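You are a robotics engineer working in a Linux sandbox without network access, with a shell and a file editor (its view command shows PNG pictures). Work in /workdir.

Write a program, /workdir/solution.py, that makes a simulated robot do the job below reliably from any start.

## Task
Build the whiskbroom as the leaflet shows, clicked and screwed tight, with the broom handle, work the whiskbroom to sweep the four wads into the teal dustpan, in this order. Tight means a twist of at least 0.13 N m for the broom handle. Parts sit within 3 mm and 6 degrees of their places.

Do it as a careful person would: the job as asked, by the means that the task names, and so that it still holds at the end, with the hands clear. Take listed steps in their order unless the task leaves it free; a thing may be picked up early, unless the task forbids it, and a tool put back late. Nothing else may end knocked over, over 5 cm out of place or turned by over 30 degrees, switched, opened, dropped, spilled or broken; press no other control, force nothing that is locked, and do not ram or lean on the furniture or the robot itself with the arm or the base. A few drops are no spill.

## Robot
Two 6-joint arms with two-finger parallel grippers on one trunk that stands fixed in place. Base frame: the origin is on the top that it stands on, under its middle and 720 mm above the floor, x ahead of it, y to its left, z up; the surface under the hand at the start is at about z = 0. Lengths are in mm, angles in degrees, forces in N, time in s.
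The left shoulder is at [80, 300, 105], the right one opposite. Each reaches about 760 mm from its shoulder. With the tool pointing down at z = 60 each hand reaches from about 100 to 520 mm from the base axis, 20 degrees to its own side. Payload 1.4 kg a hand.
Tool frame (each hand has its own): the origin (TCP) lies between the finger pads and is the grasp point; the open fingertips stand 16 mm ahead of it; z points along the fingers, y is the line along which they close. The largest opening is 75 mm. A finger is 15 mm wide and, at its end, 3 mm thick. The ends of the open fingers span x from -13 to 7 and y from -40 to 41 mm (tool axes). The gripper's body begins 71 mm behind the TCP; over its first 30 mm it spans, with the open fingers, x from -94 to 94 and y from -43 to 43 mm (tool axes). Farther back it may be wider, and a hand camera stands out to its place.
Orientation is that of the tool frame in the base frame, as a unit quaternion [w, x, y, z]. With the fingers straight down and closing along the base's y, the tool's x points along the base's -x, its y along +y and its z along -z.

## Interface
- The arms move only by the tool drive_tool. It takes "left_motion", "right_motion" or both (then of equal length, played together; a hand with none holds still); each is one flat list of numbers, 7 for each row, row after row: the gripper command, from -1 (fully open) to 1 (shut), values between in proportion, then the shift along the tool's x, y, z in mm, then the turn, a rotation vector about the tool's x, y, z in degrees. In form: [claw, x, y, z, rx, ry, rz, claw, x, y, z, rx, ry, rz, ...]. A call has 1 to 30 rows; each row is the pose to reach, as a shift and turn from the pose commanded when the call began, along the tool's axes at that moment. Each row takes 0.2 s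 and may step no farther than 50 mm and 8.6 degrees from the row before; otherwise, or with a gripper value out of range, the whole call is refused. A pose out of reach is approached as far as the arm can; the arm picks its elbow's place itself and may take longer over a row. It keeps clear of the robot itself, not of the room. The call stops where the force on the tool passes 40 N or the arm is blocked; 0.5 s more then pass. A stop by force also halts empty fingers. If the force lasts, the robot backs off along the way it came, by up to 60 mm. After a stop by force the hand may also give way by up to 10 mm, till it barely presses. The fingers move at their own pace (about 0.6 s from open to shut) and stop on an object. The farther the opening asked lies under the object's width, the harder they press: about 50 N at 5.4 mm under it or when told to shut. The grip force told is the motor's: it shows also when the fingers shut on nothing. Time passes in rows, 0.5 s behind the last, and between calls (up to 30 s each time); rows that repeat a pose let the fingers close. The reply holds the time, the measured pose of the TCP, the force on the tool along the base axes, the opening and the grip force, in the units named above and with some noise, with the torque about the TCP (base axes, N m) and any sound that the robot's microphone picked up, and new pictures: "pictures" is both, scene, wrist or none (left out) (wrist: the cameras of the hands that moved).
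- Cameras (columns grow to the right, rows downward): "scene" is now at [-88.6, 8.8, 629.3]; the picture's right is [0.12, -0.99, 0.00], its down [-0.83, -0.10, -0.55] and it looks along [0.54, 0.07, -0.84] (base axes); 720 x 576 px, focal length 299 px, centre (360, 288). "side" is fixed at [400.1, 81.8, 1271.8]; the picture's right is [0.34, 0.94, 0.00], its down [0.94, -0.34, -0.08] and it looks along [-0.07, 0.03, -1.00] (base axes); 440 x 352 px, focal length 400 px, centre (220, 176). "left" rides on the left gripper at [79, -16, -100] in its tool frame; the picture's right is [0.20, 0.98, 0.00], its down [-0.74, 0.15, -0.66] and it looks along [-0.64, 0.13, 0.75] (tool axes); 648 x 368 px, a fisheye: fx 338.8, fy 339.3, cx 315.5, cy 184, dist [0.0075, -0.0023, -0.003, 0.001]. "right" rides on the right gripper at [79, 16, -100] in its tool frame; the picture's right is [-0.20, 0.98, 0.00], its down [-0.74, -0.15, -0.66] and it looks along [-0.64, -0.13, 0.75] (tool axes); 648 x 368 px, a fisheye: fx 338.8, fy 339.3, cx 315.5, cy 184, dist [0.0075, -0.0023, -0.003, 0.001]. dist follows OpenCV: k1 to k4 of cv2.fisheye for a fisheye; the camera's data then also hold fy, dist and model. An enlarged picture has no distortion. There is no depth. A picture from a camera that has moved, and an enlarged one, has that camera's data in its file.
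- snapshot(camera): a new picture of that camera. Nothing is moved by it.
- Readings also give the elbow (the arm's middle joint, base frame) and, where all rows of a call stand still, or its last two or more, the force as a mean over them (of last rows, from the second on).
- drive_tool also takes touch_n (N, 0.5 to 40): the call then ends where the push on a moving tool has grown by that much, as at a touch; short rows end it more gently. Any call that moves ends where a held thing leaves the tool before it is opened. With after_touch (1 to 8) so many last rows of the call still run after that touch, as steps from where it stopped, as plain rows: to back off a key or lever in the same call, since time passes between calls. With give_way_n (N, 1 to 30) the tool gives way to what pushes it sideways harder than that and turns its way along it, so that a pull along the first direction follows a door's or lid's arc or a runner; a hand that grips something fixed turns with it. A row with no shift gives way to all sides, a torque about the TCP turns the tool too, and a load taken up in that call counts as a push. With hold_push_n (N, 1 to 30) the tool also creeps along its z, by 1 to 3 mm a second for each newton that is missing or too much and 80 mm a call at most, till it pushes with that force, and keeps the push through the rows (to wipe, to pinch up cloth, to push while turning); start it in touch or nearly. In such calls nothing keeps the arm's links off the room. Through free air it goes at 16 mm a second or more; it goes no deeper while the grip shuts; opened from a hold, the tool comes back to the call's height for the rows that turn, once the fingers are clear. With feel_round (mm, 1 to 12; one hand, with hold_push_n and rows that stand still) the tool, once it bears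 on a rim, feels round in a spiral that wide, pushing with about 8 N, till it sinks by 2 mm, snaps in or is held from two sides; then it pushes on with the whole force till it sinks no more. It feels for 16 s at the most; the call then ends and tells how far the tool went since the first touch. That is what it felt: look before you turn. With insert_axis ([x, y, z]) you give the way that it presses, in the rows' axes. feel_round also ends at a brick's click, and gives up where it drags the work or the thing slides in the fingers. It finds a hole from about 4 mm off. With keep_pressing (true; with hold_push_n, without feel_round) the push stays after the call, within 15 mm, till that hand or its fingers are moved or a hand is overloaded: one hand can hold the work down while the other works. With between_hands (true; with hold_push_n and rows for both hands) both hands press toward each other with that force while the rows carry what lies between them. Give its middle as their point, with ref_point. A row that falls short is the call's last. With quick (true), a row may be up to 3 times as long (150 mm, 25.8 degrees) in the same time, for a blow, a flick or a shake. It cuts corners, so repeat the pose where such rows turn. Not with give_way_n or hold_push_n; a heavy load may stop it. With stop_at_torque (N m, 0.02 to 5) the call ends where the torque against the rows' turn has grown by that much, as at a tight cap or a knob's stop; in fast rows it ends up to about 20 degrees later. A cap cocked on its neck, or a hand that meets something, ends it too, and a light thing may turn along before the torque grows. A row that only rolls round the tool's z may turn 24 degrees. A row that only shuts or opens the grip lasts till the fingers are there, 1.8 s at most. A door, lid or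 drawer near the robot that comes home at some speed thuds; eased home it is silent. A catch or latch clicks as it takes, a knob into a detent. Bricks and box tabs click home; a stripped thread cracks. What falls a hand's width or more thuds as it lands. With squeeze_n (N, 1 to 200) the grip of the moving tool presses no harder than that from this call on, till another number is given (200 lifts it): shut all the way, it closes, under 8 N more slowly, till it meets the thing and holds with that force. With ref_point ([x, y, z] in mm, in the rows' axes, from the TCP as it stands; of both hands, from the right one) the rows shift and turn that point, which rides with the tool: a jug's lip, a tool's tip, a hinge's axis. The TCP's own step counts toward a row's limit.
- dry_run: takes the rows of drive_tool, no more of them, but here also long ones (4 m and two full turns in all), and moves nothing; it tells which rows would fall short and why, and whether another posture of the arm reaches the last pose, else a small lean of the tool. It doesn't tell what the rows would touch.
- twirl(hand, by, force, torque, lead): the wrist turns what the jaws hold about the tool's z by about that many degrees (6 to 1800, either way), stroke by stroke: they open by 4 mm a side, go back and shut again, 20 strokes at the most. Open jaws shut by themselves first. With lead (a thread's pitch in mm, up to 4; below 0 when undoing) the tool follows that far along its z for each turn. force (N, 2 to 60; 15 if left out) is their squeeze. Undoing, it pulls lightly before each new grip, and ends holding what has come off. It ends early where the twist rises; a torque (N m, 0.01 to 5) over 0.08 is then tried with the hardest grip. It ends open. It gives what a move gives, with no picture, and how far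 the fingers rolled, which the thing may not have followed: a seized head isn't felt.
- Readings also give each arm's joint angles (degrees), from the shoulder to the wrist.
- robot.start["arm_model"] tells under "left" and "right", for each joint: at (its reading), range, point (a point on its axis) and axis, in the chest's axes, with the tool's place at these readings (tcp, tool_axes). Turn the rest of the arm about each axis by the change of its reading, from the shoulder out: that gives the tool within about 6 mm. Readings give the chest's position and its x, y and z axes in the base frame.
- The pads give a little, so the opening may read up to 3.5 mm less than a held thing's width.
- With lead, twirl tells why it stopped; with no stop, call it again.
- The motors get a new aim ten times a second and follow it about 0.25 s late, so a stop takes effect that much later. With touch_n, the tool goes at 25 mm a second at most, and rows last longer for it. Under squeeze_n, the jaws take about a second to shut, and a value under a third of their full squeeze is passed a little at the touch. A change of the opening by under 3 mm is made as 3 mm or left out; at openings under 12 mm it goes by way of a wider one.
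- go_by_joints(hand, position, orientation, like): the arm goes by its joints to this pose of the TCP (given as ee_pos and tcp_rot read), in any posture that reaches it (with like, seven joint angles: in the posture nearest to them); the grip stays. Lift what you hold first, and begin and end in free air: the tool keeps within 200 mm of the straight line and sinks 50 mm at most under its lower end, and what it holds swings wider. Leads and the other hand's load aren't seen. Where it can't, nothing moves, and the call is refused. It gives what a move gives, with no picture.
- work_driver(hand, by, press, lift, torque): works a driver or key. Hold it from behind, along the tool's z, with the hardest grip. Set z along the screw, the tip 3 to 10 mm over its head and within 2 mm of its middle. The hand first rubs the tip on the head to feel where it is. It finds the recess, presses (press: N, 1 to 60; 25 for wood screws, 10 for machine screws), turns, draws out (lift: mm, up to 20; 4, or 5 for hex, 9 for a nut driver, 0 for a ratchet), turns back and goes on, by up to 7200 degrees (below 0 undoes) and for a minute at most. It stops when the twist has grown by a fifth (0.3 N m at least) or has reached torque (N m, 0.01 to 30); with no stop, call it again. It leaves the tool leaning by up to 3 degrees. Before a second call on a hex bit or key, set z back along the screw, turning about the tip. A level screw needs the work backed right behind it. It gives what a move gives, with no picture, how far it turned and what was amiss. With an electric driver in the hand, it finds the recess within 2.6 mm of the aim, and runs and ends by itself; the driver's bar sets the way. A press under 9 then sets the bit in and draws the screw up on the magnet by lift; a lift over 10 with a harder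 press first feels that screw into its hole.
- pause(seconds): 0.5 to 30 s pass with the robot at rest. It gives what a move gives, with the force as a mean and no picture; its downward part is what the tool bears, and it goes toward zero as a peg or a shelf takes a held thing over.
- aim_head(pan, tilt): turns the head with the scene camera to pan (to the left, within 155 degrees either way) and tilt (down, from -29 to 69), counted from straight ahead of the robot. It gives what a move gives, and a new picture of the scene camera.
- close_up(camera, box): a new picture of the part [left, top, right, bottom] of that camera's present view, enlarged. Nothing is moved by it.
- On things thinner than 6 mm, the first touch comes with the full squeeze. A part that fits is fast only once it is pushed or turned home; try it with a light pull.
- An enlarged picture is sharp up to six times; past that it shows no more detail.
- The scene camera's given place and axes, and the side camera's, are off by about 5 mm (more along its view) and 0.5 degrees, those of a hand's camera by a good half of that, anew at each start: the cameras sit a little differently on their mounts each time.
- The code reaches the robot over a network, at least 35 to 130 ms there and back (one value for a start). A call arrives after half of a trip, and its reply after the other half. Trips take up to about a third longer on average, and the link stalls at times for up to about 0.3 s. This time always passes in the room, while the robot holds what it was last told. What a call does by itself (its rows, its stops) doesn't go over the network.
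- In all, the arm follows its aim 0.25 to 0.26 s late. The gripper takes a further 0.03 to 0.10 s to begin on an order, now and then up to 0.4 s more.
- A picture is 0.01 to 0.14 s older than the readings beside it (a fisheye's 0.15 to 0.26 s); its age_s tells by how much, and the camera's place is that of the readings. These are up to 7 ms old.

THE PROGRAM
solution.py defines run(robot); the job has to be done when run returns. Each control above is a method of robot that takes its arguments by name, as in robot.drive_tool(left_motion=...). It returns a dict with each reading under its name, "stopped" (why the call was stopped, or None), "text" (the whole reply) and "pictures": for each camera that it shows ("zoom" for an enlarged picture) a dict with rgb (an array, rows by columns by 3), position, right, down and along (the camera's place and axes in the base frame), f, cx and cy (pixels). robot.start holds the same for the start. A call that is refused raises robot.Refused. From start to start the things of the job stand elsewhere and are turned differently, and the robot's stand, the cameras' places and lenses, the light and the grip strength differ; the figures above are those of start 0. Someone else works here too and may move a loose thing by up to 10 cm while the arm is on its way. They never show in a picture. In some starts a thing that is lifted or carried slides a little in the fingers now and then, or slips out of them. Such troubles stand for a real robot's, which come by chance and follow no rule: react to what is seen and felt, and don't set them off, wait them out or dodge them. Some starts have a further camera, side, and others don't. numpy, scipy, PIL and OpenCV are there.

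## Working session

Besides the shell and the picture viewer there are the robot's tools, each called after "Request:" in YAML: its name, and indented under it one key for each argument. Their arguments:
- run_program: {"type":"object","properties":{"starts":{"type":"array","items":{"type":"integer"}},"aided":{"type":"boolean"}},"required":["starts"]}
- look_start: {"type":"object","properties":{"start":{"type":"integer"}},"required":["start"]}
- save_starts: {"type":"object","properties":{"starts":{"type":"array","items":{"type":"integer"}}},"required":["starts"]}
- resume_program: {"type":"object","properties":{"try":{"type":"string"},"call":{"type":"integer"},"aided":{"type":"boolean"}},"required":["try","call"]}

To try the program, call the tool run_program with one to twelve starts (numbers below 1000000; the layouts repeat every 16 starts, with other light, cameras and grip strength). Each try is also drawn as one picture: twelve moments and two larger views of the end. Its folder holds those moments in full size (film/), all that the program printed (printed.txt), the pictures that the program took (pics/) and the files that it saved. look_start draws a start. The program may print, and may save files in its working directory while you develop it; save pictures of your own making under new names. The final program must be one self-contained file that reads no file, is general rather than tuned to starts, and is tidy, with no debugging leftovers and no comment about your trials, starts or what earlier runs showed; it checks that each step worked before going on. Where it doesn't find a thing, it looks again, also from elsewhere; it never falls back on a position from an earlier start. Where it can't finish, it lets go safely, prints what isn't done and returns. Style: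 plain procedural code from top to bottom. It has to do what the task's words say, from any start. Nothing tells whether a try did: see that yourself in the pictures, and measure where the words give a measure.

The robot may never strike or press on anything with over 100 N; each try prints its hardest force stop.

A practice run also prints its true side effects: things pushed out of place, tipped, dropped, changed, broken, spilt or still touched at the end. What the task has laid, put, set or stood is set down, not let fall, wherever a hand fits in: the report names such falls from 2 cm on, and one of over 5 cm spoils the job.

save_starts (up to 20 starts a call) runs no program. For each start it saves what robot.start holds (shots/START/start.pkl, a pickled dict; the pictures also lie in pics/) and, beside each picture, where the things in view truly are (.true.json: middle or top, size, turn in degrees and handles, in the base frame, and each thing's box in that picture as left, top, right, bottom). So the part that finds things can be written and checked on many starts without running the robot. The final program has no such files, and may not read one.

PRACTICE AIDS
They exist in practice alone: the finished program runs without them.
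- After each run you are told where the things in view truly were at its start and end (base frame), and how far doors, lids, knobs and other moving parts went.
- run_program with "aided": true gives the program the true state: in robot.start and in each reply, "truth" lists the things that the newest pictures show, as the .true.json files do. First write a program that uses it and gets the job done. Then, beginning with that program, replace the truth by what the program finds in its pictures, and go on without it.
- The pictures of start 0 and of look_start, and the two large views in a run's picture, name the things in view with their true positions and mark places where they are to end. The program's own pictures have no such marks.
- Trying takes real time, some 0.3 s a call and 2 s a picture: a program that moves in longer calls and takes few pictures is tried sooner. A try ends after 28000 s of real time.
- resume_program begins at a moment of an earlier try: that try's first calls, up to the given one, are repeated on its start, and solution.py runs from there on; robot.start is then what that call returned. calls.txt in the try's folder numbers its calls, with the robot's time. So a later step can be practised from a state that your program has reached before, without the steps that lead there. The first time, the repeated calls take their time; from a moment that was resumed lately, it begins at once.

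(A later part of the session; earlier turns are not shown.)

Request:
run_program:
  starts: [7,23]

```text
start 7: the program ran to its end; ended at 241 s after 132 calls; force stops 0; side effects: none; picture: runs/006_start7/film.png
truly, at the start (base frame, mm): bristle bar middle [415.0, 40.0, 95.0], turned -90.0 degrees; broom collar middle [420.0, -303.0, 6.0], turned -69.0 degrees; grip sleeve middle [226.0, -138.0, 33.0], turned -157.0 degrees; bristle tuft middle [375.0, 315.0, 58.0], turned -90.0 degrees; bristle tuft middle [375.0, 255.0, 58.0], turned -90.0 degrees; bristle tuft middle [375.0, 195.0, 58.0], turned -90.0 degrees; bristle tuft middle [265.0, 315.0, 58.0], turned -90.0 degrees; bristle tuft middle [265.0, 255.0, 58.0], turned -90.0 degrees; bristle tuft middle [265.0, 195.0, 58.0], turned -90.0 degrees; broom shoulder middle [400.0, -173.0, 47.0], turned -90.0 degrees; broom handle middle [320.0, -150.0, 67.0], turned -90.0 degrees; hanging cap middle [304.0, -274.0, 17.0], turned -15.0 degrees; teal dustpan middle [518.0, 494.0, 32.0], turned 165.0 degrees; orange tissue wad middle [326.0, 440.0, 13.0], turned 163.0 degrees; small yellow t-shirt middle [606.0, 229.0, 32.0], its own corners (two of the hem, then the upper outer ends) [[527.0, 225.0, 1.0], [599.0, 233.0, 1.0], [655.0, 131.0, 1.0], [551.0, 306.0, 1.0]], the middle of its top edge [690.0, 206.0, 5.0], 21% lying open; red tissue wad middle [251.0, 443.0, 13.0], turned 13.0 degrees
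truly, at the end (base frame, mm): bristle bar middle [415.0, 40.0, 95.0], turned -90.0 degrees; broom collar middle [420.0, -303.0, 6.0], turned -69.0 degrees; grip sleeve middle [226.0, -138.0, 33.0], turned -157.0 degrees; bristle tuft middle [375.0, 315.0, 58.0], turned -90.0 degrees; bristle tuft middle [375.0, 255.0, 58.0], turned -90.0 degrees; bristle tuft middle [375.0, 195.0, 58.0], turned -90.0 degrees; bristle tuft middle [265.0, 315.0, 58.0], turned -90.0 degrees; bristle tuft middle [265.0, 255.0, 58.0], turned -90.0 degrees; bristle tuft middle [265.0, 195.0, 58.0], turned -90.0 degrees; broom shoulder middle [400.0, -173.0, 47.0], turned -90.0 degrees; broom handle middle [320.0, -150.0, 67.0], turned -90.0 degrees; hanging cap middle [304.0, -274.0, 17.0], turned -15.0 degrees; teal dustpan middle [518.0, 494.0, 32.0], turned 165.0 degrees; orange tissue wad middle [326.0, 440.0, 13.0], turned 163.0 degrees; purple tissue wad middle [327.0, 509.0, 14.0], turned -5.0 degrees; red tissue wad middle [251.0, 443.0, 13.0], turned 13.0 degrees
.5, -3.7, -2.6] 158.2
right 10 [ 63.7   3.8  91.5  83.1 106.6 -49.9] dq [-0.2  0.1 -0.3 -0.2 -0.7 -0.7] dp [ 1.   2.  -0.2] [2.7, 3.8, 1.9] 159.9
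right 11 [20.9 -5.1 91.6 81.5 73.7 -6.4] dq [-0.   0.1 -0.1  0.7  0.3 -0.8] dp [-1.5 -2.4 -0.4] [-2.2, -0.1, -3.7] 163.8
right 12 [ 58.    5.1  86.   78.7 102.7 -76.2] dq [ 0.  -0.  -0.1  0.5 -0.5  0.8] dp [-2.6 -1.  -0.8] [-2.1, -3.0, -3.0] 168.0
right 13 [35.1 -3.4 82.1 80.  58.  10.2] dq [ 0.   0.1  0.4 -0.5  0.4 -0.8] dp [ 2.5 -0.  -2.5] [0.2, 1.1, -2.2] 172.7
right 14 [ -3.8 -11.2 119.   71.1  49.   58.2] dq [ 0.2  0.1 -0.4  0.7  0.8 -0.4] dp [-1.3 -0.6 -0.7] [2.9, -1.3, 2.4] 176.4
right 15 [11.  -6.2 95.2 71.9 42.4 77. ] dq [-0.2 -0.4  0.7 -0.4  0.6 -0.7] dp [-0.4 -1.9 -2.7] [-3.3, 0.6, -3.3] 178.6
right 16 [ 48.   15.4  72.1  78.5  89.9 -55.5] dq [ 0.   0.1 -0.3 -0.2 -0.3  0.6] dp [0.2 1.8 0.8] [-3.1, -3.5, -3.5] 184.7
right 17 [  2.5 -37.3 119.8  64.5  51.8 101.6] dq [ 0.   0.1 -0.1  0.3  0.5 -0.4] dp [-0.3 -0.6 -2. ] [1.7, -0.5, 3.2] 192.4
right 18 [-1.   5.8 93.2 76.6 48.7 73.7] dq [ 0.1 -0.3  0.3 -0.6  0.6  0.8] dp [ 1.  -0.5 -1.4] [-4.0, 2.3, -1.8] 194.2
right 19 [41.6 19.9 78.1 73.2 62.2 72.1] dq [ 0.2  0.  -0.1  0.1 -0.5  0.7] dp [-2.   1.9  1.3] [1.1, 1.5, 1.9] 196.9
right 20 [ 50.9  -9.1  90.9  76.   92.4 -21.4] dq [-0.1  0.6 -0.5 -0.3 -0.5  0.6] dp [1.2 3.9 0.2] [1.4, 2.1, 2.7] 201.2
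right 21 [ 39.4   8.2  85.5  76.6  78.6 -68.4] dq [-0.1 -0.2 -0.1  0.   0.3  0.6] dp [ 0.3 -1.3  1.9] [-4.7, -1.9, -2.2] 203.4
right 22 [ 35.6   5.9  90.5  81.5  85.9 -48.9] dq [-0.1  0.5 -0.3 -0.3 -0.3 -0.9] dp [ 2.8  1.8 -1. ] [3.1, 3.3, 1.2] 205.5
right 23 [  43.7   -1.2   93.5   81.5   95.4 -102.7] dq [-0.   0.4 -0.3 -0.4 -0.5  1. ] dp [ 0.7  2.3 -0.7] [2.8, 1.6, 1.8] 208.6
right 24 [ 40.7  -7.7  85.6  75.4  87.4 -71.4] dq [ 0.   0.2 -0.3  1.   0.4 -0.7] dp [-1.1 -2.  -1. ] [-0.9, 0.4, -1.7] 211.1
right 25 [ 22.2   8.6  82.3  79.1  56.1 -10.5] dq [ 0.2 -0.  -0.  -0.6  0.6 -0.3] dp [ 2.  -0.  -0.5] [1.4, 1.6, 0.6] 214.8
right 26 [-13.5 -22.  118.6  69.8  36.9  63.5] dq [-0.1  0.4 -0.2  0.4  0.5 -1. ] dp [ 0.1 -1.4 -2.3] [2.6, -0.7, 2.3] 218.9
right 27 [  40.8  -20.2  102.4   79.1   99.3 -101.9] dq [-0.1 -0.1  0.2 -0.6 -0.5  0.6] dp [ 0.4  1.5 -0.6] [-0.4, -0.6, -1.7] 226.9
right 28 [29.7 11.1 74.8 78.  51.8 16.9] dq [ 0.2 -0.  -0.2  0.5  0.7 -0.5] dp [-1.1 -1.1 -0.4] [-5.4, -1.3, -2.9] 232.0
right 29 [ 55.4 -24.6 109.8  63.1 102.4 -60.5] dq [ 0.1  0.3 -0.3  0.7 -0.2  0.8] dp [-2.1 -0.5 -1.2] [0.8, 1.3, 1.2] 236.5

start 23: the program ran to its end; ended at 239 s after 132 calls; force stops 0; side effects: none; picture: runs/006_start23/film.png
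truly, at the start (base frame, mm): bristle bar middle [415.0, 40.0, 95.0], turned -90.0 degrees; broom collar middle [420.0, -303.0, 6.0], turned -69.0 degrees; grip sleeve middle [226.0, -138.0, 33.0], turned -157.0 degrees; bristle tuft middle [375.0, 315.0, 58.0], turned -90.0 degrees; bristle tuft middle [375.0, 255.0, 58.0], turned -90.0 degrees; bristle tuft middle [375.0, 195.0, 58.0], turned -90.0 degrees; bristle tuft middle [265.0, 315.0, 58.0], turned -90.0 degrees; bristle tuft middle [265.0, 255.0, 58.0], turned -90.0 degrees; bristle tuft middle [265.0, 195.0, 58.0], turned -90.0 degrees; broom shoulder middle [400.0, -173.0, 47.0], turned -90.0 degrees; broom handle middle [320.0, -150.0, 67.0], turned -90.0 degrees; hanging cap middle [304.0, -274.0, 17.0], turned -15.0 degrees; teal dustpan middle [518.0, 494.0, 32.0], turned 165.0 degrees; orange tissue wad middle [326.0, 440.0, 13.0], turned 163.0 degrees; small yellow t-shirt middle [606.0, 229.0, 32.0], its own corners (two of the hem, then the upper outer ends) [[527.0, 225.0, 1.0], [599.0, 233.0, 1.0], [655.0, 131.0, 1.0], [551.0, 306.0, 1.0]], the middle of its top edge [690.0, 206.0, 5.0], 21% lying open; red tissue wad middle [251.0, 443.0, 13.0], turned 13.0 degrees
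truly, at the end (base frame, mm): bristle bar middle [415.0, 40.0, 95.0], turned -90.0 degrees; broom collar middle [420.0, -303.0, 6.0], turned -69.0 degrees; grip sleeve middle [226.0, -138.0, 33.0], turned -157.0 degrees; bristle tuft middle [375.0, 315.0, 58.0], turned -90.0 degrees; bristle tuft middle [375.0, 255.0, 58.0], turned -90.0 degrees; bristle tuft middle [375.0, 195.0, 58.0], turned -90.0 degrees; bristle tuft middle [265.0, 315.0, 58.0], turned -90.0 degrees; bristle tuft middle [265.0, 255.0, 58.0], turned -90.0 degrees; bristle tuft middle [265.0, 195.0, 58.0], turned -90.0 degrees; broom shoulder middle [400.0, -173.0, 47.0], turned -90.0 degrees; broom handle middle [320.0, -150.0, 67.0], turned -90.0 degrees; hanging cap middle [304.0, -274.0, 17.0], turned -15.0 degrees; teal dustpan middle [518.0, 494.0, 32.0], turned 165.0 degrees; orange tissue wad middle [326.0, 440.0, 13.0], turned 163.0 degrees; purple tissue wad middle [327.0, 509.0, 14.0], turned -5.0 degrees; red tissue wad middle [251.0, 443.0, 13.0], turned 13.0 degrees
0, -3.5, -2.8] 157.1
right 10 [ 63.8   3.4  92.9  82.4 106.7 -49.9] dq [-0.1 -0.3  1.1 -0.9 -0.6 -0.7] dp [-0.4 -0.2 -4.1] [1.7, 3.7, 1.7] 158.7
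right 11 [20.6 -5.  91.9 81.1 73.5 -6.6] dq [-0.3  0.2  0.2  0.3  0.1 -1. ] dp [ 0.  -2.7 -1.5] [2.6, 1.4, 1.3] 162.6
right 12 [ 57.8   4.9  86.1  78.7 102.6 -76.8] dq [-0.2 -0.2  0.   0.5 -0.6  0.2] dp [-2.2 -2.1 -0.7] [-1.5, -3.2, -3.5] 166.8
right 13 [35.4 -3.1 81.5 80.2 58.4 10.4] dq [ 0.3  0.4 -0.2 -0.3  0.8 -0.6] dp [ 2.6  1.  -1.9] [-0.2, 0.1, -2.4] 171.5
right 14 [ -4.  -11.4 119.5  70.6  48.8  58. ] dq [ 0.  -0.1  0.1  0.2  0.6 -0.6] dp [-1.8 -0.7 -1.6] [2.3, -0.4, 0.5] 175.3
right 15 [11.1 -5.9 94.7 71.7 42.4 77.4] dq [-0.1 -0.1  0.2 -0.6  0.6 -0.3] dp [ 2.  -0.9 -1.3] [-3.2, 0.1, -3.7] 177.5
right 16 [ 48.   15.1  72.8  78.1  89.8 -55.3] dq [ 0.  -0.2  0.4 -0.6 -0.4  0.8] dp [-0.6  1.9 -0.6] [-3.4, -3.3, -1.9] 183.6
right 17 [  2.3 -37.3 119.8  64.9  51.7 101.5] dq [-0.2  0.1 -0.1  0.7  0.4 -0.5] dp [-0.4 -1.4 -1.9] [0.9, -1.0, 2.2] 191.2
right 18 [-0.9  5.8 93.3 76.5 48.9 73.6] dq [ 0.2 -0.3  0.4 -0.7  0.8  0.7] dp [ 0.8 -0.3 -2. ] [-4.2, 1.2, -1.9] 193.0
right 19 [41.4 19.6 78.5 73.4 62.4 71.9] dq [ 0.  -0.3  0.3  0.3 -0.3  0.5] dp [-2.4 -0.4  1.3] [-3.7, -2.5, -2.1] 195.7
right 20 [ 51.   -9.3  91.3  75.6  92.5 -21.4] dq [ 0.   0.4 -0.1 -0.7 -0.4  0.6] dp [ 1.1  4.  -0.1] [1.5, 1.6, 0.1] 199.9
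right 21 [ 39.5   8.2  85.9  76.4  78.8 -68.4] dq [ 0.  -0.2  0.3 -0.2  0.5  0.6] dp [ 0.1 -1.4 -0.1] [-3.4, -2.7, -2.4] 202.2
right 22 [ 35.5   5.6  90.5  81.6  85.8 -48.6] dq [-0.2  0.2 -0.3 -0.2 -0.4 -0.6] dp [1.9 1.4 0.2] [3.9, 2.9, 2.2] 204.2
right 23 [  43.6   -1.3   93.4   81.5   95.4 -103. ] dq [-0.1  0.3 -0.4 -0.4 -0.5  0.7] dp [1.3 2.3 0.2] [2.7, 1.4, 2.0] 207.3
right 24 [ 40.7  -7.9  86.3  74.9  87.3 -71.2] dq [ 0.   0.   0.4  0.5  0.3 -0.5] dp [-1.3 -2.  -2.8] [-0.2, 0.3, -2.6] 209.7
right 25 [ 22.    8.5  82.4  79.1  56.3 -10.7] dq [-0.  -0.1  0.1 -0.6  0.8 -0.5] dp [ 2.6 -1.3 -1.1] [0.5, 0.4, 0.9] 213.4
right 26 [-13.4 -22.1 118.6  69.8  36.9  63.7] dq [-0.   0.3 -0.2  0.4  0.5 -0.8] dp [-0.2 -0.8 -2. ] [0.9, -0.7, 1.2] 217.4
right 27 [  40.5  -20.3  102.6   79.2   99.1 -102.2] dq [-0.4 -0.2  0.4 -0.5 -0.7  0.3] dp [-0.   0.6 -1.2] [-1.8, -2.4, -3.5] 225.4
right 28 [29.4 11.2 74.9 78.1 51.6 16.4] dq [-0.1  0.1 -0.1  0.6  0.5 -1. ] dp [ 0.1 -2.4 -1.8] [-3.7, -1.4, -3.7] 230.5
right 29 [ 55.2 -24.9 109.8  63.2 102.2 -60.8] dq [-0.1 -0.  -0.3  0.8 -0.4  0.5] dp [-2.5 -1.3 -0.5] [0.4, 2.5, 1.7] 235.0
```

```bash
cd /workdir; ls runs; cat runs/006*/printed.txt | head -120
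```

```text
002_start0
004_start3
005_start1
006_start23
006_start7
t: 2.1
left_ee_pos: [427.5, 363.0, 282.5]
left_tcp_rot: [0.361, -0.083, 0.928, 0.03]
left_force: [-1.0, 0.6, -1.8]
left_moment: [-0.08, 0.06, 0.01]
left_width: 74.9
left_grasp_force: 0.1
left_joint angles: [-9.7, 0.2, 0.0, 75.1, 62.2, 90.1, 0.5]
left_elbow: [81.0, 304.1, 369.2]
right_ee_pos: [399.7, -296.8, 130.5]
right_tcp_rot: [0.003, 0.004, 1.0, 0.003]
right_force: [-0.4, -0.5, -0.4]
right_moment: [0.01, -0.01, -0.01]
right_width: 74.9
right_grasp_force: 0.0
right_joint angles: [0.3, 24.8, 0.0, 72.9, 81.8, 89.6, 0.8]
right_elbow: [191.0, -299.0, 345.0]
chest position: [-0.1, 0.1, 105.0]
chest axes: [[1.0, 0.0, 0.0], [0.0, 1.0, 0.0], [0.0, 0.0, 1.0]] [434.1 366.  289.3]
t: 4.2
left_ee_pos: [431.7, 365.5, 286.4]
left_tcp_rot: [0.372, -0.085, 0.924, 0.032]
left_force: [-0.9, -0.3, -2.1]
left_moment: [-0.04, 0.1, 0.05]
left_width: 74.9
left_grasp_force: 0.1
left_joint angles: [-10.0, 0.2, 0.0, 74.9, 60.9, 90.1, 0.5]
left_elbow: [81.0, 304.1, 369.2]
right_ee_pos: [427.7, -363.9, 282.9]
right_tcp_rot: [0.363, 0.085, 0.927, -0.029]
right_force: [-0.7, -0.3, 0.3]
right_moment: [0.05, 0.08, -0.02]
right_width: 74.9
right_grasp_force: 0.0
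right_joint angles: [-10.0, 0.1, 0.0, 75.2, 62.0, 89.9, 0.6]
right_elbow: [80.2, -304.0, 369.0]
chest position: [-0.1, 0.1, 105.0]
chest axes: [[1.0, 0.0, 0.0], [0.0, 1.0, 0.0], [0.0, 0.0, 1.0]] [ 434.1 -366.   289.3]
left 0 [ 55.2 -22.2 103.9  72.6 109.8 -76. ] dq [ 0.5 -0.1  0.1 -0.3 -0.2  1.2] dp [-2.  -2.4 -0.6] [0.5, -2.0, 2.2] 9.1
left 1 [  4.8 -16.3 107.3  83.   71.1  99.6] dq [-0.3 -0.1 -0.3 -0.1  0.6 -0.8] dp [1.3 2.2 1.4] [0.1, -1.2, 1.3] 17.7
left 2 [-30.7  -3.4 107.8  83.4  42.4  51.6] dq [-0.2 -0.4  0.3 -0.4  0.8  0.6] dp [-0.7  1.5 -1.7] [-0.7, -1.3, 1.9] 19.9
left 3 [ 14.3  13.9  90.8  81.7  52.2 106.3] dq [ 0.3 -0.3  0.6 -0.6 -0.9 -0.1] dp [-2.  -2.7  0.4] [-3.5, 0.3, -0.7] 22.3
left 4 [  32.5   -7.1   94.8   75.7   68.3 -107. ] dq [-0.1  0.2 -0.1  0.7 -0.4  0.4] dp [-2.3  0.7 -1.3] [-0.6, -0.1, -2.0] 31.0
left 5 [ 28.  -22.7 109.   81.   94.1 -74.2] dq [-0.3  0.4 -0.5 -0.3 -0.8 -0.8] dp [ 3.1 -2.7  0.8] [1.4, -1.6, 2.4] 33.4
left 6 [ 64.7   6.   96.6  81.4 119.8 -50.5] dq [-0.3  0.  -0.3 -0.3 -0.5 -0.7] dp [ 1.2 -1.9 -0.4] [-1.2, 4.0, -2.0] 35.7
left 7 [ 34.3 -23.6 111.8  71.4  91.3 -98.9] dq [ 0.3 -0.1  0.2  0.3  0.9  0.7] dp [-1.   2.1 -0.5] [1.8, -1.4, 2.6] 38.0
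left 8 [ 18.9 -20.9 107.9  77.6  88.6 -14.8] dq [ 0.  -0.1  0.1 -0.4  0.6 -0.6] dp [ 1.7  1.3 -0.1] [-0.8, -1.3, -1.1] 42.0
left 9 [25.7 -4.6 94.9 75.5 66.2 53.9] dq [ 0.1 -0.3  0.3  0.7  0.8 -0.4] dp [-2.7  3.1 -1.6] [-3.1, 1.9, -2.4] 45.0
left 10 [ 59.3  -3.1  97.6  65.1  92.6 -91.4] dq [ 0.   0.1 -0.1  0.5 -0.5  0.3] dp [-2.1  0.4 -0.9] [1.3, -0.4, 1.6] 51.3
left 11 [52.6 10.5 72.6 75.1 89.2 63.2] dq [-0.1 -0.4  0.4 -0.5  0.4 -0.8] dp [1.9 1.2 0.2] [-2.9, 3.2, -3.6] 57.1
left 12 [ 21.4  -7.5 107.4  57.9  58.2  82.6] dq [-0.   0.5 -0.1  0.5  0.4 -0.8] dp [-0.2  1.2 -2.9] [3.1, -0.4, 2.8] 59.9
left 13 [ 46.6 -32.6 116.8  62.2 104.8 113.5] dq [ 0.2 -0.4  0.1 -0.6 -0.6 -0.4] dp [-1.5 -3.   2.5] [1.4, 0.2, 2.6] 62.2
left 14 [54.3  3.3 81.7 64.8 83.6 65.1] dq [-0.3 -0.3  0.4 -0.8  0.2  0.4] dp [ 2.8 -0.3  0.3] [-0.9, 2.6, -2.5] 65.1
left 15 [45.9  5.1 94.2 49.2 73.8 66.5] dq [-0.4  0.5 -0.9  1.   0.3 -1. ] dp [ 2.5  2.1 -0.5] [-0.2, 0.6, 2.0] 66.5
left 16 [  51.1  -15.   103.8   58.6   89.7 -106.2] dq [ 0.   0.1 -0.  -0.5 -0.5  0.5] dp [ 0.1 -2.5  0.5] [0.9, -1.8, 1.0] 72.8
left 17 [ 47.1  14.3  77.2  83.3  75.  100.9] dq [-0.2 -0.2  0.2 -0.5  0.6 -0.8] dp [2.7 1.2 0.3] [-3.2, 1.4, -3.2] 80.8
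left 18 [ 31.8 -10.   98.3  64.5  82.6 -95.2] dq [ 0.1  0.3 -0.1  0.6 -0.4  0.5] dp [-2.1 -1.  -2.4] [2.7, -2.3, 1.8] 87.5
left 19 [ 60.1 -10.2 101.4  62.3 110.6 -82.8] dq [ 0.   0.1 -0.   0.4 -0.8 -0.5] dp [-1.2 -1.2 -1.6] [-0.6, 1.5, 1.0] 89.1
left 20 [32.1 19.7 67.1 82.6 72.6 27.1] dq [-0.1 -0.2 -0.  -0.1  0.5 -0.7] dp [1.2 2.  0.4] [-4.8, 2.9, -4.2] 94.4
left 21 [ 30.4 -23.8 116.5  59.   85.2 -77.4] dq [-0.2  0.1 -0.3  0.9 -0.5  0.5] dp [-2.5  0.5 -1. ] [0.8, -1.9, 2.0] 98.9
left 22 [ 57.9 -16.9 101.7  65.1 102.2 -85.3] dq [-0.  -0.3  0.7 -0.8 -0.8  0.5] dp [-0.8 -1.4 -2.2] [0.3, 1.0, -0.9] 100.9
left 23 [37.9 13.5 76.7 73.3 64.5 55.4] dq [ 0.1 -0.1  0.5 -0.5  0.7 -0.7] dp [ 1.2  0.8 -2.2] [0.5, -1.5, 0.8] 107.0
left 24 [ 42.7 -19.6 108.3  61.4  77.7 108.1] dq [ 0.1 -0.1  0.3  0.3 -0.4 -0.6] dp [-3.1  0.4 -1.4] [2.4, -0.2, 0.4] 109.4
left 25 [ 8.7 -4.2 97.7 76.3 53.3 58.8] dq [-0.3 -0.3  0.7 -0.6  0.9  0.1] dp [ 1.1  2.7 -3.5] [-3.6, -0.8, -3.7] 111.3
left 26 [ 22.9 -18.5 104.6  69.6  51.3  82.6] dq [-0.5  0.2 -0.1  0.7  0.3 -1.1] dp [ 0.5  2.6 -2.4] [2.8, 0.5, 3.0] 112.9
left 27 [ 38.8 -18.1  99.8  56.3  61.5 110.3] dq [ 0.   0.1 -0.1  1.  -0.6 -0.7] dp [-3.6  1.  -1.8] [-1.5, 1.0, -2.4] 114.5
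left 28 [ 60.3   5.9  91.   76.  106.7 -95.5] dq [-0.4 -0.1  0.4 -0.7 -0.9  0.3] dp [-0.1 -0.9 -2.3] [-1.8, 3.6, -2.6] 123.2
left 29 [ 22.3  -0.7  91.8  76.6  85.  -95.4] dq [ 0.3  0.3  0.1 -0.3  0.6  0.3] dp [ 1.  -0.3 -1.2] [2.3, -0.8, 2.0] 125.7
right 0 [44.1 -0.9 87.8 80.5 89.7 41. ] dq [-0.6 -0.3  0.4 -0.6 -0.3 -1.1] dp [ 2.2 -1.5  0. ] [1.4, 1.2, 1.3] 133.7
right 1 [ 56.   -9.3  97.8  66.4  89.  -21.9] dq [-0.  -0.2  0.1  0.6  0.3  0.5] dp [-1.5 -2.5 -0.2] [2.1, 1.5, 2.9] 136.9
right 2 [ 62.2   8.3  82.2  82.2  98.1 -81.8] dq [-0.1 -0.3  0.3 -0.7 -0.4  0.8] dp [-0.4  1.1 -0.1] [-1.0, -3.6, -3.6] 140.2
right 3 [ 34.4   1.7  90.6  69.8  87.4 -83.8] dq [-0.  -0.5  0.7  0.4  0.5  0.4] dp [-3.1 -4.1 -1.6] [2.6, 2.6, 2.9] 142.2
right 4 [ 57.7   9.7  76.4  76.2  84.3 -52.5] dq [ 0.  -0.6  0.4 -0.3  0.3 -0.6] dp [ 0.6 -0.8  2.1] [-1.9, -3.7, -3.3] 144.3
right 5 [ 31.1 -16.2 105.8  78.8  67.7 -89.3] dq [-0.  -0.1  0.4 -0.8  0.5  0.6] dp [ 2.1 -0.8 -1.2] [2.1, 1.9, 1.7] 146.5
right 6 [ 26.9   0.1  86.6  77.   68.3 -28.4] dq [ 0.2 -0.3  0.2  0.5 -0.3 -0.5] dp [-3.6 -0.2  0.6] [-3.1, -0.4, -1.8] 149.6
right 7 [ 57.2   7.2  89.1  64.9  76.  -28.3] dq [-0.  -0.6  0.4  0.4 -0.3 -0.1] dp [-2.8 -2.8  1. ] [0.1, 0.3, 2.2] 151.6
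right 8 [  46.5  -22.3  116.9   61.    91.1 -107.9] dq [ 0.1  0.   0.1  0.6 -0.4  0.5] dp [-2.9 -1.1 -1.8] [1.1, 1.9, 2.0] 154.9
right 9 [ 62.3   8.4  84.6  80.   97.7 -63.1] dq [-0.  -0.6  0.6 -0.6 -0.4 -0.4] dp [-0.8  0.4  0.1] [-3.0, -3.5, -2.8] 157.1
right 10 [ 63.8   3.4  92.9  82.4 106.7 -49.9] dq [-0.1 -0.3  1.1 -0.9 -0.6 -0.7] dp [-0.4 -0.2 -4.1] [1.7, 3.7, 1.7] 158.7
right 11 [20.6 -5.  91.9 81.1 73.5 -6.6] dq [-0.3  0.2  0.2  0.3  0.1 -1. ] dp [ 0.  -2.7 -1.5] [2.6, 1.4, 1.3] 162.6
right 12 [ 57.8   4.9  86.1  78.7 102.6 -76.8] dq [-0.2 -0.2  0.   0.5 -0.6  0.2] dp [-2.2 -2.1 -0.7] [-1.5, -3.2, -3.5] 166.8
right 13 [35.4 -3.1 81.5 80.2 58.4 10.4] dq [ 0.3  0.4 -0.2 -0.3  0.8 -0.6] dp [ 2.6  1.  -1.9] [-0.2, 0.1, -2.4] 171.5
right 14 [ -4.  -11.4 119.5  70.6  48.8  58. ] dq [ 0.  -0.1  0.1  0.2  0.6 -0.6] dp [-1.8 -0.7 -1.6] [2.3, -0.4, 0.5] 175.3
right 15 [11.1 -5.9 94.7 71.7 42.4 77.4] dq [-0.1 -0.1  0.2 -0.6  0.6 -0.3] dp [ 2.  -0.9 -1.3] [-3.2, 0.1, -3.7] 177.5
right 16 [ 48.   15.1  72.8  78.1  89.8 -55.3] dq [ 0.  -0.2  0.4 -0.6 -0.4  0.8] dp [-0.6  1.9 -0.6] [-3.4, -3.3, -1.9] 183.6
right 17 [  2.3 -37.3 119.8  64.9  51.7 101.5] dq [-0.2  0.1 -0.1  0.7  0.4 -0.5] dp [-0.4 -1.4 -1.9] [0.9, -1.0, 2.2] 191.2
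right 18 [-0.9  5.8 93.3 76.5 48.9 73.6] dq [ 0.2 -0.3  0.4 -0.7  0.8  0.7] dp [ 0.8 -0.3 -2. ] [-4.2, 1.2, -1.9] 193.0
right 19 [41.4 19.6 78.5 73.4 62.4 71.9] dq [ 0.  -0.3  0.3  0.3 -0.3  0.5] dp [-2.4 -0.4  1.3] [-3.7, -2.5, -2.1] 195.7
right 20 [ 51.   -9.3  91.3  75.6  92.5 -21.4] dq [ 0.   0.4 -0.1 -0.7 -0.4  0.6] dp [ 1.1  4.  -0.1] [1.5, 1.6, 0.1] 199.9
right 21 [ 39.5   8.2  85.9  76.4  78.8 -68.4] dq [ 0.  -0.2  0.3 -0.2  0.5  0.6] dp [ 0.1 -1.4 -0.1] [-3.4, -2.7, -2.4] 202.2
right 22 [ 35.5   5.6  90.5  81.6  85.8 -48.6] dq [-0.2  0.2 -0.3 -0.2 -0.4 -0.6] dp [1.9 1.4 0.2] [3.9, 2.9, 2.2] 204.2
right 23 [  43.6   -1.3   93.4   81.5   95.4 -103. ] dq [-0.1  0.3 -0.4 -0.4 -0.5  0.7] dp [1.3 2.3 0.2] [2.7, 1.4, 2.0] 207.3
right 24 [ 40.7  -7.9  86.3  74.9  87.3 -71.2] dq [ 0.   0.   0.4  0.5  0.3 -0.5] dp [-1.3 -2.  -2.8] [-0.2, 0.3, -2.6] 209.7
right 25 [ 22.    8.5  82.4  79.1  56.3 -10.7] dq [-0.  -0.1  0.1 -0.6  0.8 -0.5] dp [ 2.6 -1.3 -1.1] [0.5, 0.4, 0.9] 213.4
right 26 [-13.4 -22.1 118.6  69.8  36.9  63.7] dq [-0.   0.3 -0.2  0.4  0.5 -0.8] dp [-0.2 -0.8 -2. ] [0.9, -0.7, 1.2] 217.4
right 27 [  40.5  -20.3  102.6   79.2   99.1 -102.2] dq [-0.4 -0.2  0.4 -0.5 -0.7  0.3] dp [-0.   0.6 -1.2] [-1.8, -2.4, -3.5] 225.4
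right 28 [29.4 11.2 74.9 78.1 51.6 16.4] dq [-0.1  0.1 -0.1  0.6  0.5 -1. ] dp [ 0.1 -2.4 -1.8] [-3.7, -1.4, -3.7] 230.5
right 29 [ 55.2 -24.9 109.8  63.2 102.2 -60.8] dq [-0.1 -0.  -0.3  0.8 -0.4  0.5] dp [-2.5 -1.3 -0.5] [0.4, 2.5, 1.7] 235.0
t: 2.1
left_ee_pos: [427.2, 362.9, 282.6]
left_tcp_rot: [0.361, -0.083, 0.928, 0.029]
left_force: [-1.3, -0.2, -1.8]
left_moment: [-0.07, 0.08, -0.01]
left_width: 75.0
left_grasp_force: 0.1
left_joint angles: [-9.9, 0.2, 0.0, 75.0, 62.3, 89.8, 0.4]
left_elbow: [81.0, 303.9, 368.9]
right_ee_pos: [399.9, -296.9, 130.4]
right_tcp_rot: [0.004, 0.004, 1.0, 0.003]
right_force: [-1.4, 0.0, 0.2]
right_moment: [-0.02, 0.04, 0.0]
right_width: 75.0
right_grasp_force: 0.1
right_joint angles: [0.3, 24.9, 0.0, 72.8, 81.9, 89.6, 0.8]
right_elbow: [190.9, -299.2, 343.9]
chest position: [-0.1, -0.0, 105.1]
chest axes: [[1.0, 0.0, 0.0], [0.0, 1.0, 0.0], [0.0, 0.0, 1.0]] [434.1 366.  289.3]
t: 4.2
left_ee_pos: [431.7, 364.0, 286.8]
left_tcp_rot: [0.373, -0.082, 0.924, 0.03]
```

```bash
cd /workdir; ls runs/006_start7 | head; cat > dev/viz.py <<'E'
from base import *
def cam(z):
    return np.array(z['position']),np.array([z['right'],z['down'],z['along']]).T
def proj(z,X,pose=None):
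    p,R=pose or cam(z); c=(np.asarray(X,float)-p)@R
    return c[...,:2]/c[...,2:]*z['f']+[z['cx'],z['cy']]
def top(z,h=9,x=(150,520),y=(-350,400),s=1,pose=None):
    X,Y=np.meshgrid(np.arange(x[1],x[0],-1/s),np.arange(y[1],y[0],-1/s),indexing='ij')
    P=np.dstack([X,Y,X*0+h]); p,R=pose or cam(z)
    u=proj(z,P,pose).astype('f4'); u[((P-p)@R)[...,2]<1]=-9
    return cv2.remap(z['rgb'],u[...,0],u[...,1],cv2.INTER_LINEAR)
def sheet(ims,n,name,scale=1):
    ims=[cv2.resize(i,None,fx=scale,fy=scale,interpolation=cv2.INTER_AREA) if scale!=1 else i for i in ims]
    H=max(i.shape[0] for i in ims);W=max(i.shape[1] for i in ims)
    out=np.zeros((H*((len(ims)+n-1)//n),W*n,3),'u1')
    for k,i in enumerate(ims):
        if i.ndim==2:i=np.dstack([i]*3)
        out[k//n*H:k//n*H+i.shape[0],k%n*W:k%n*W+i.shape[1]]=i
    cv2.imwrite('/workdir/v/'+name+'.png',out[...,::-1])
E
cd dev; python3 -c "
from viz import *
LOG,pics=pickle.load(open('../runs/006_start7/data.pkl','rb'))
print({k:v for k,v in pics[0][2].items() if k!='rgb'})
sheet([pics[i][2]['rgb'] for i in (0,3,8,31,33,36)],3,'a',.75)
"
```

```text
calls.txt
data.pkl
film
film.png
pics
printed.txt
solution.py
{'position': array([258.9, 248. , 338.8]), 'right': array([ 0.8, -0.4,  0.5]), 'down': array([-0.6, -0.6,  0.5]), 'along': array([ 0.1, -0.7, -0.7]), 'f': 301.3, 'cx': 324.9, 'cy': 431.8, 'age_s': 0.185}
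```

View /workdir/v/a.png

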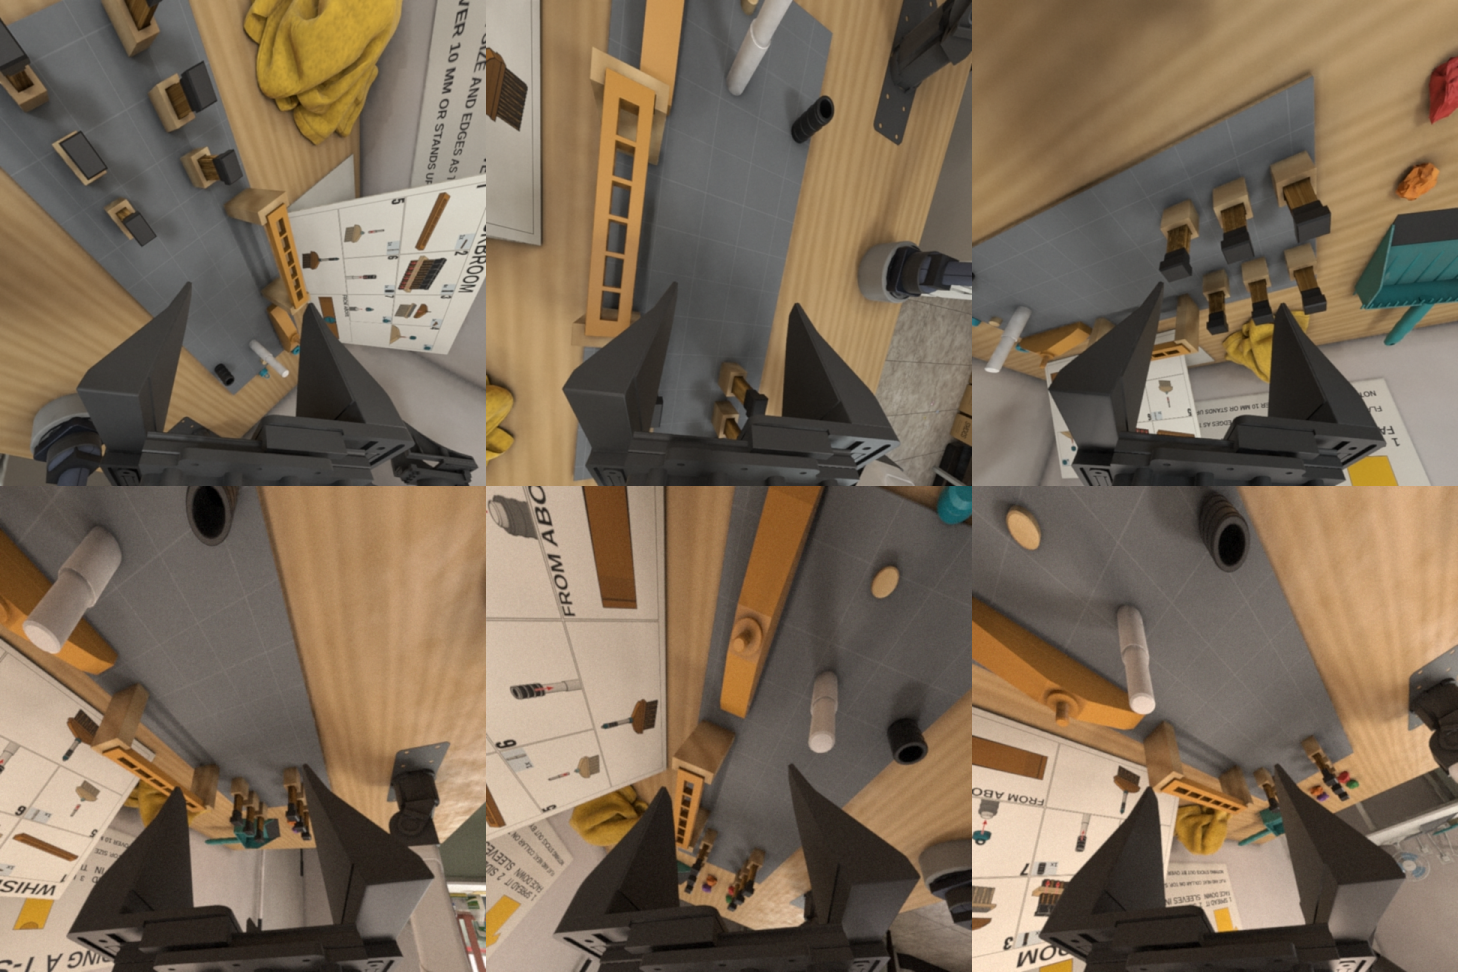

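```bash
cd /workdir/dev; python3 -c "
from viz import *
LOG,pics=pickle.load(open('../runs/006_start7/data.pkl','rb'))
def T(i):
    t=top(pics[i][2]).copy()
    for x in range(200,501,50): cv2.line(t,(0,520-x),(8,520-x),(255,0,0))
    for y in range(-300,401,50): cv2.line(t,(400-y,0),(400-y,8),(255,0,0))
    cv2.rectangle(t,(400-345,520-420),(400+260,520-195),(0,255,0))
    return t
sheet([T(i) for i in (0,3,8,31,33,36)],2,'a')
"
```

```text
(no output)
```

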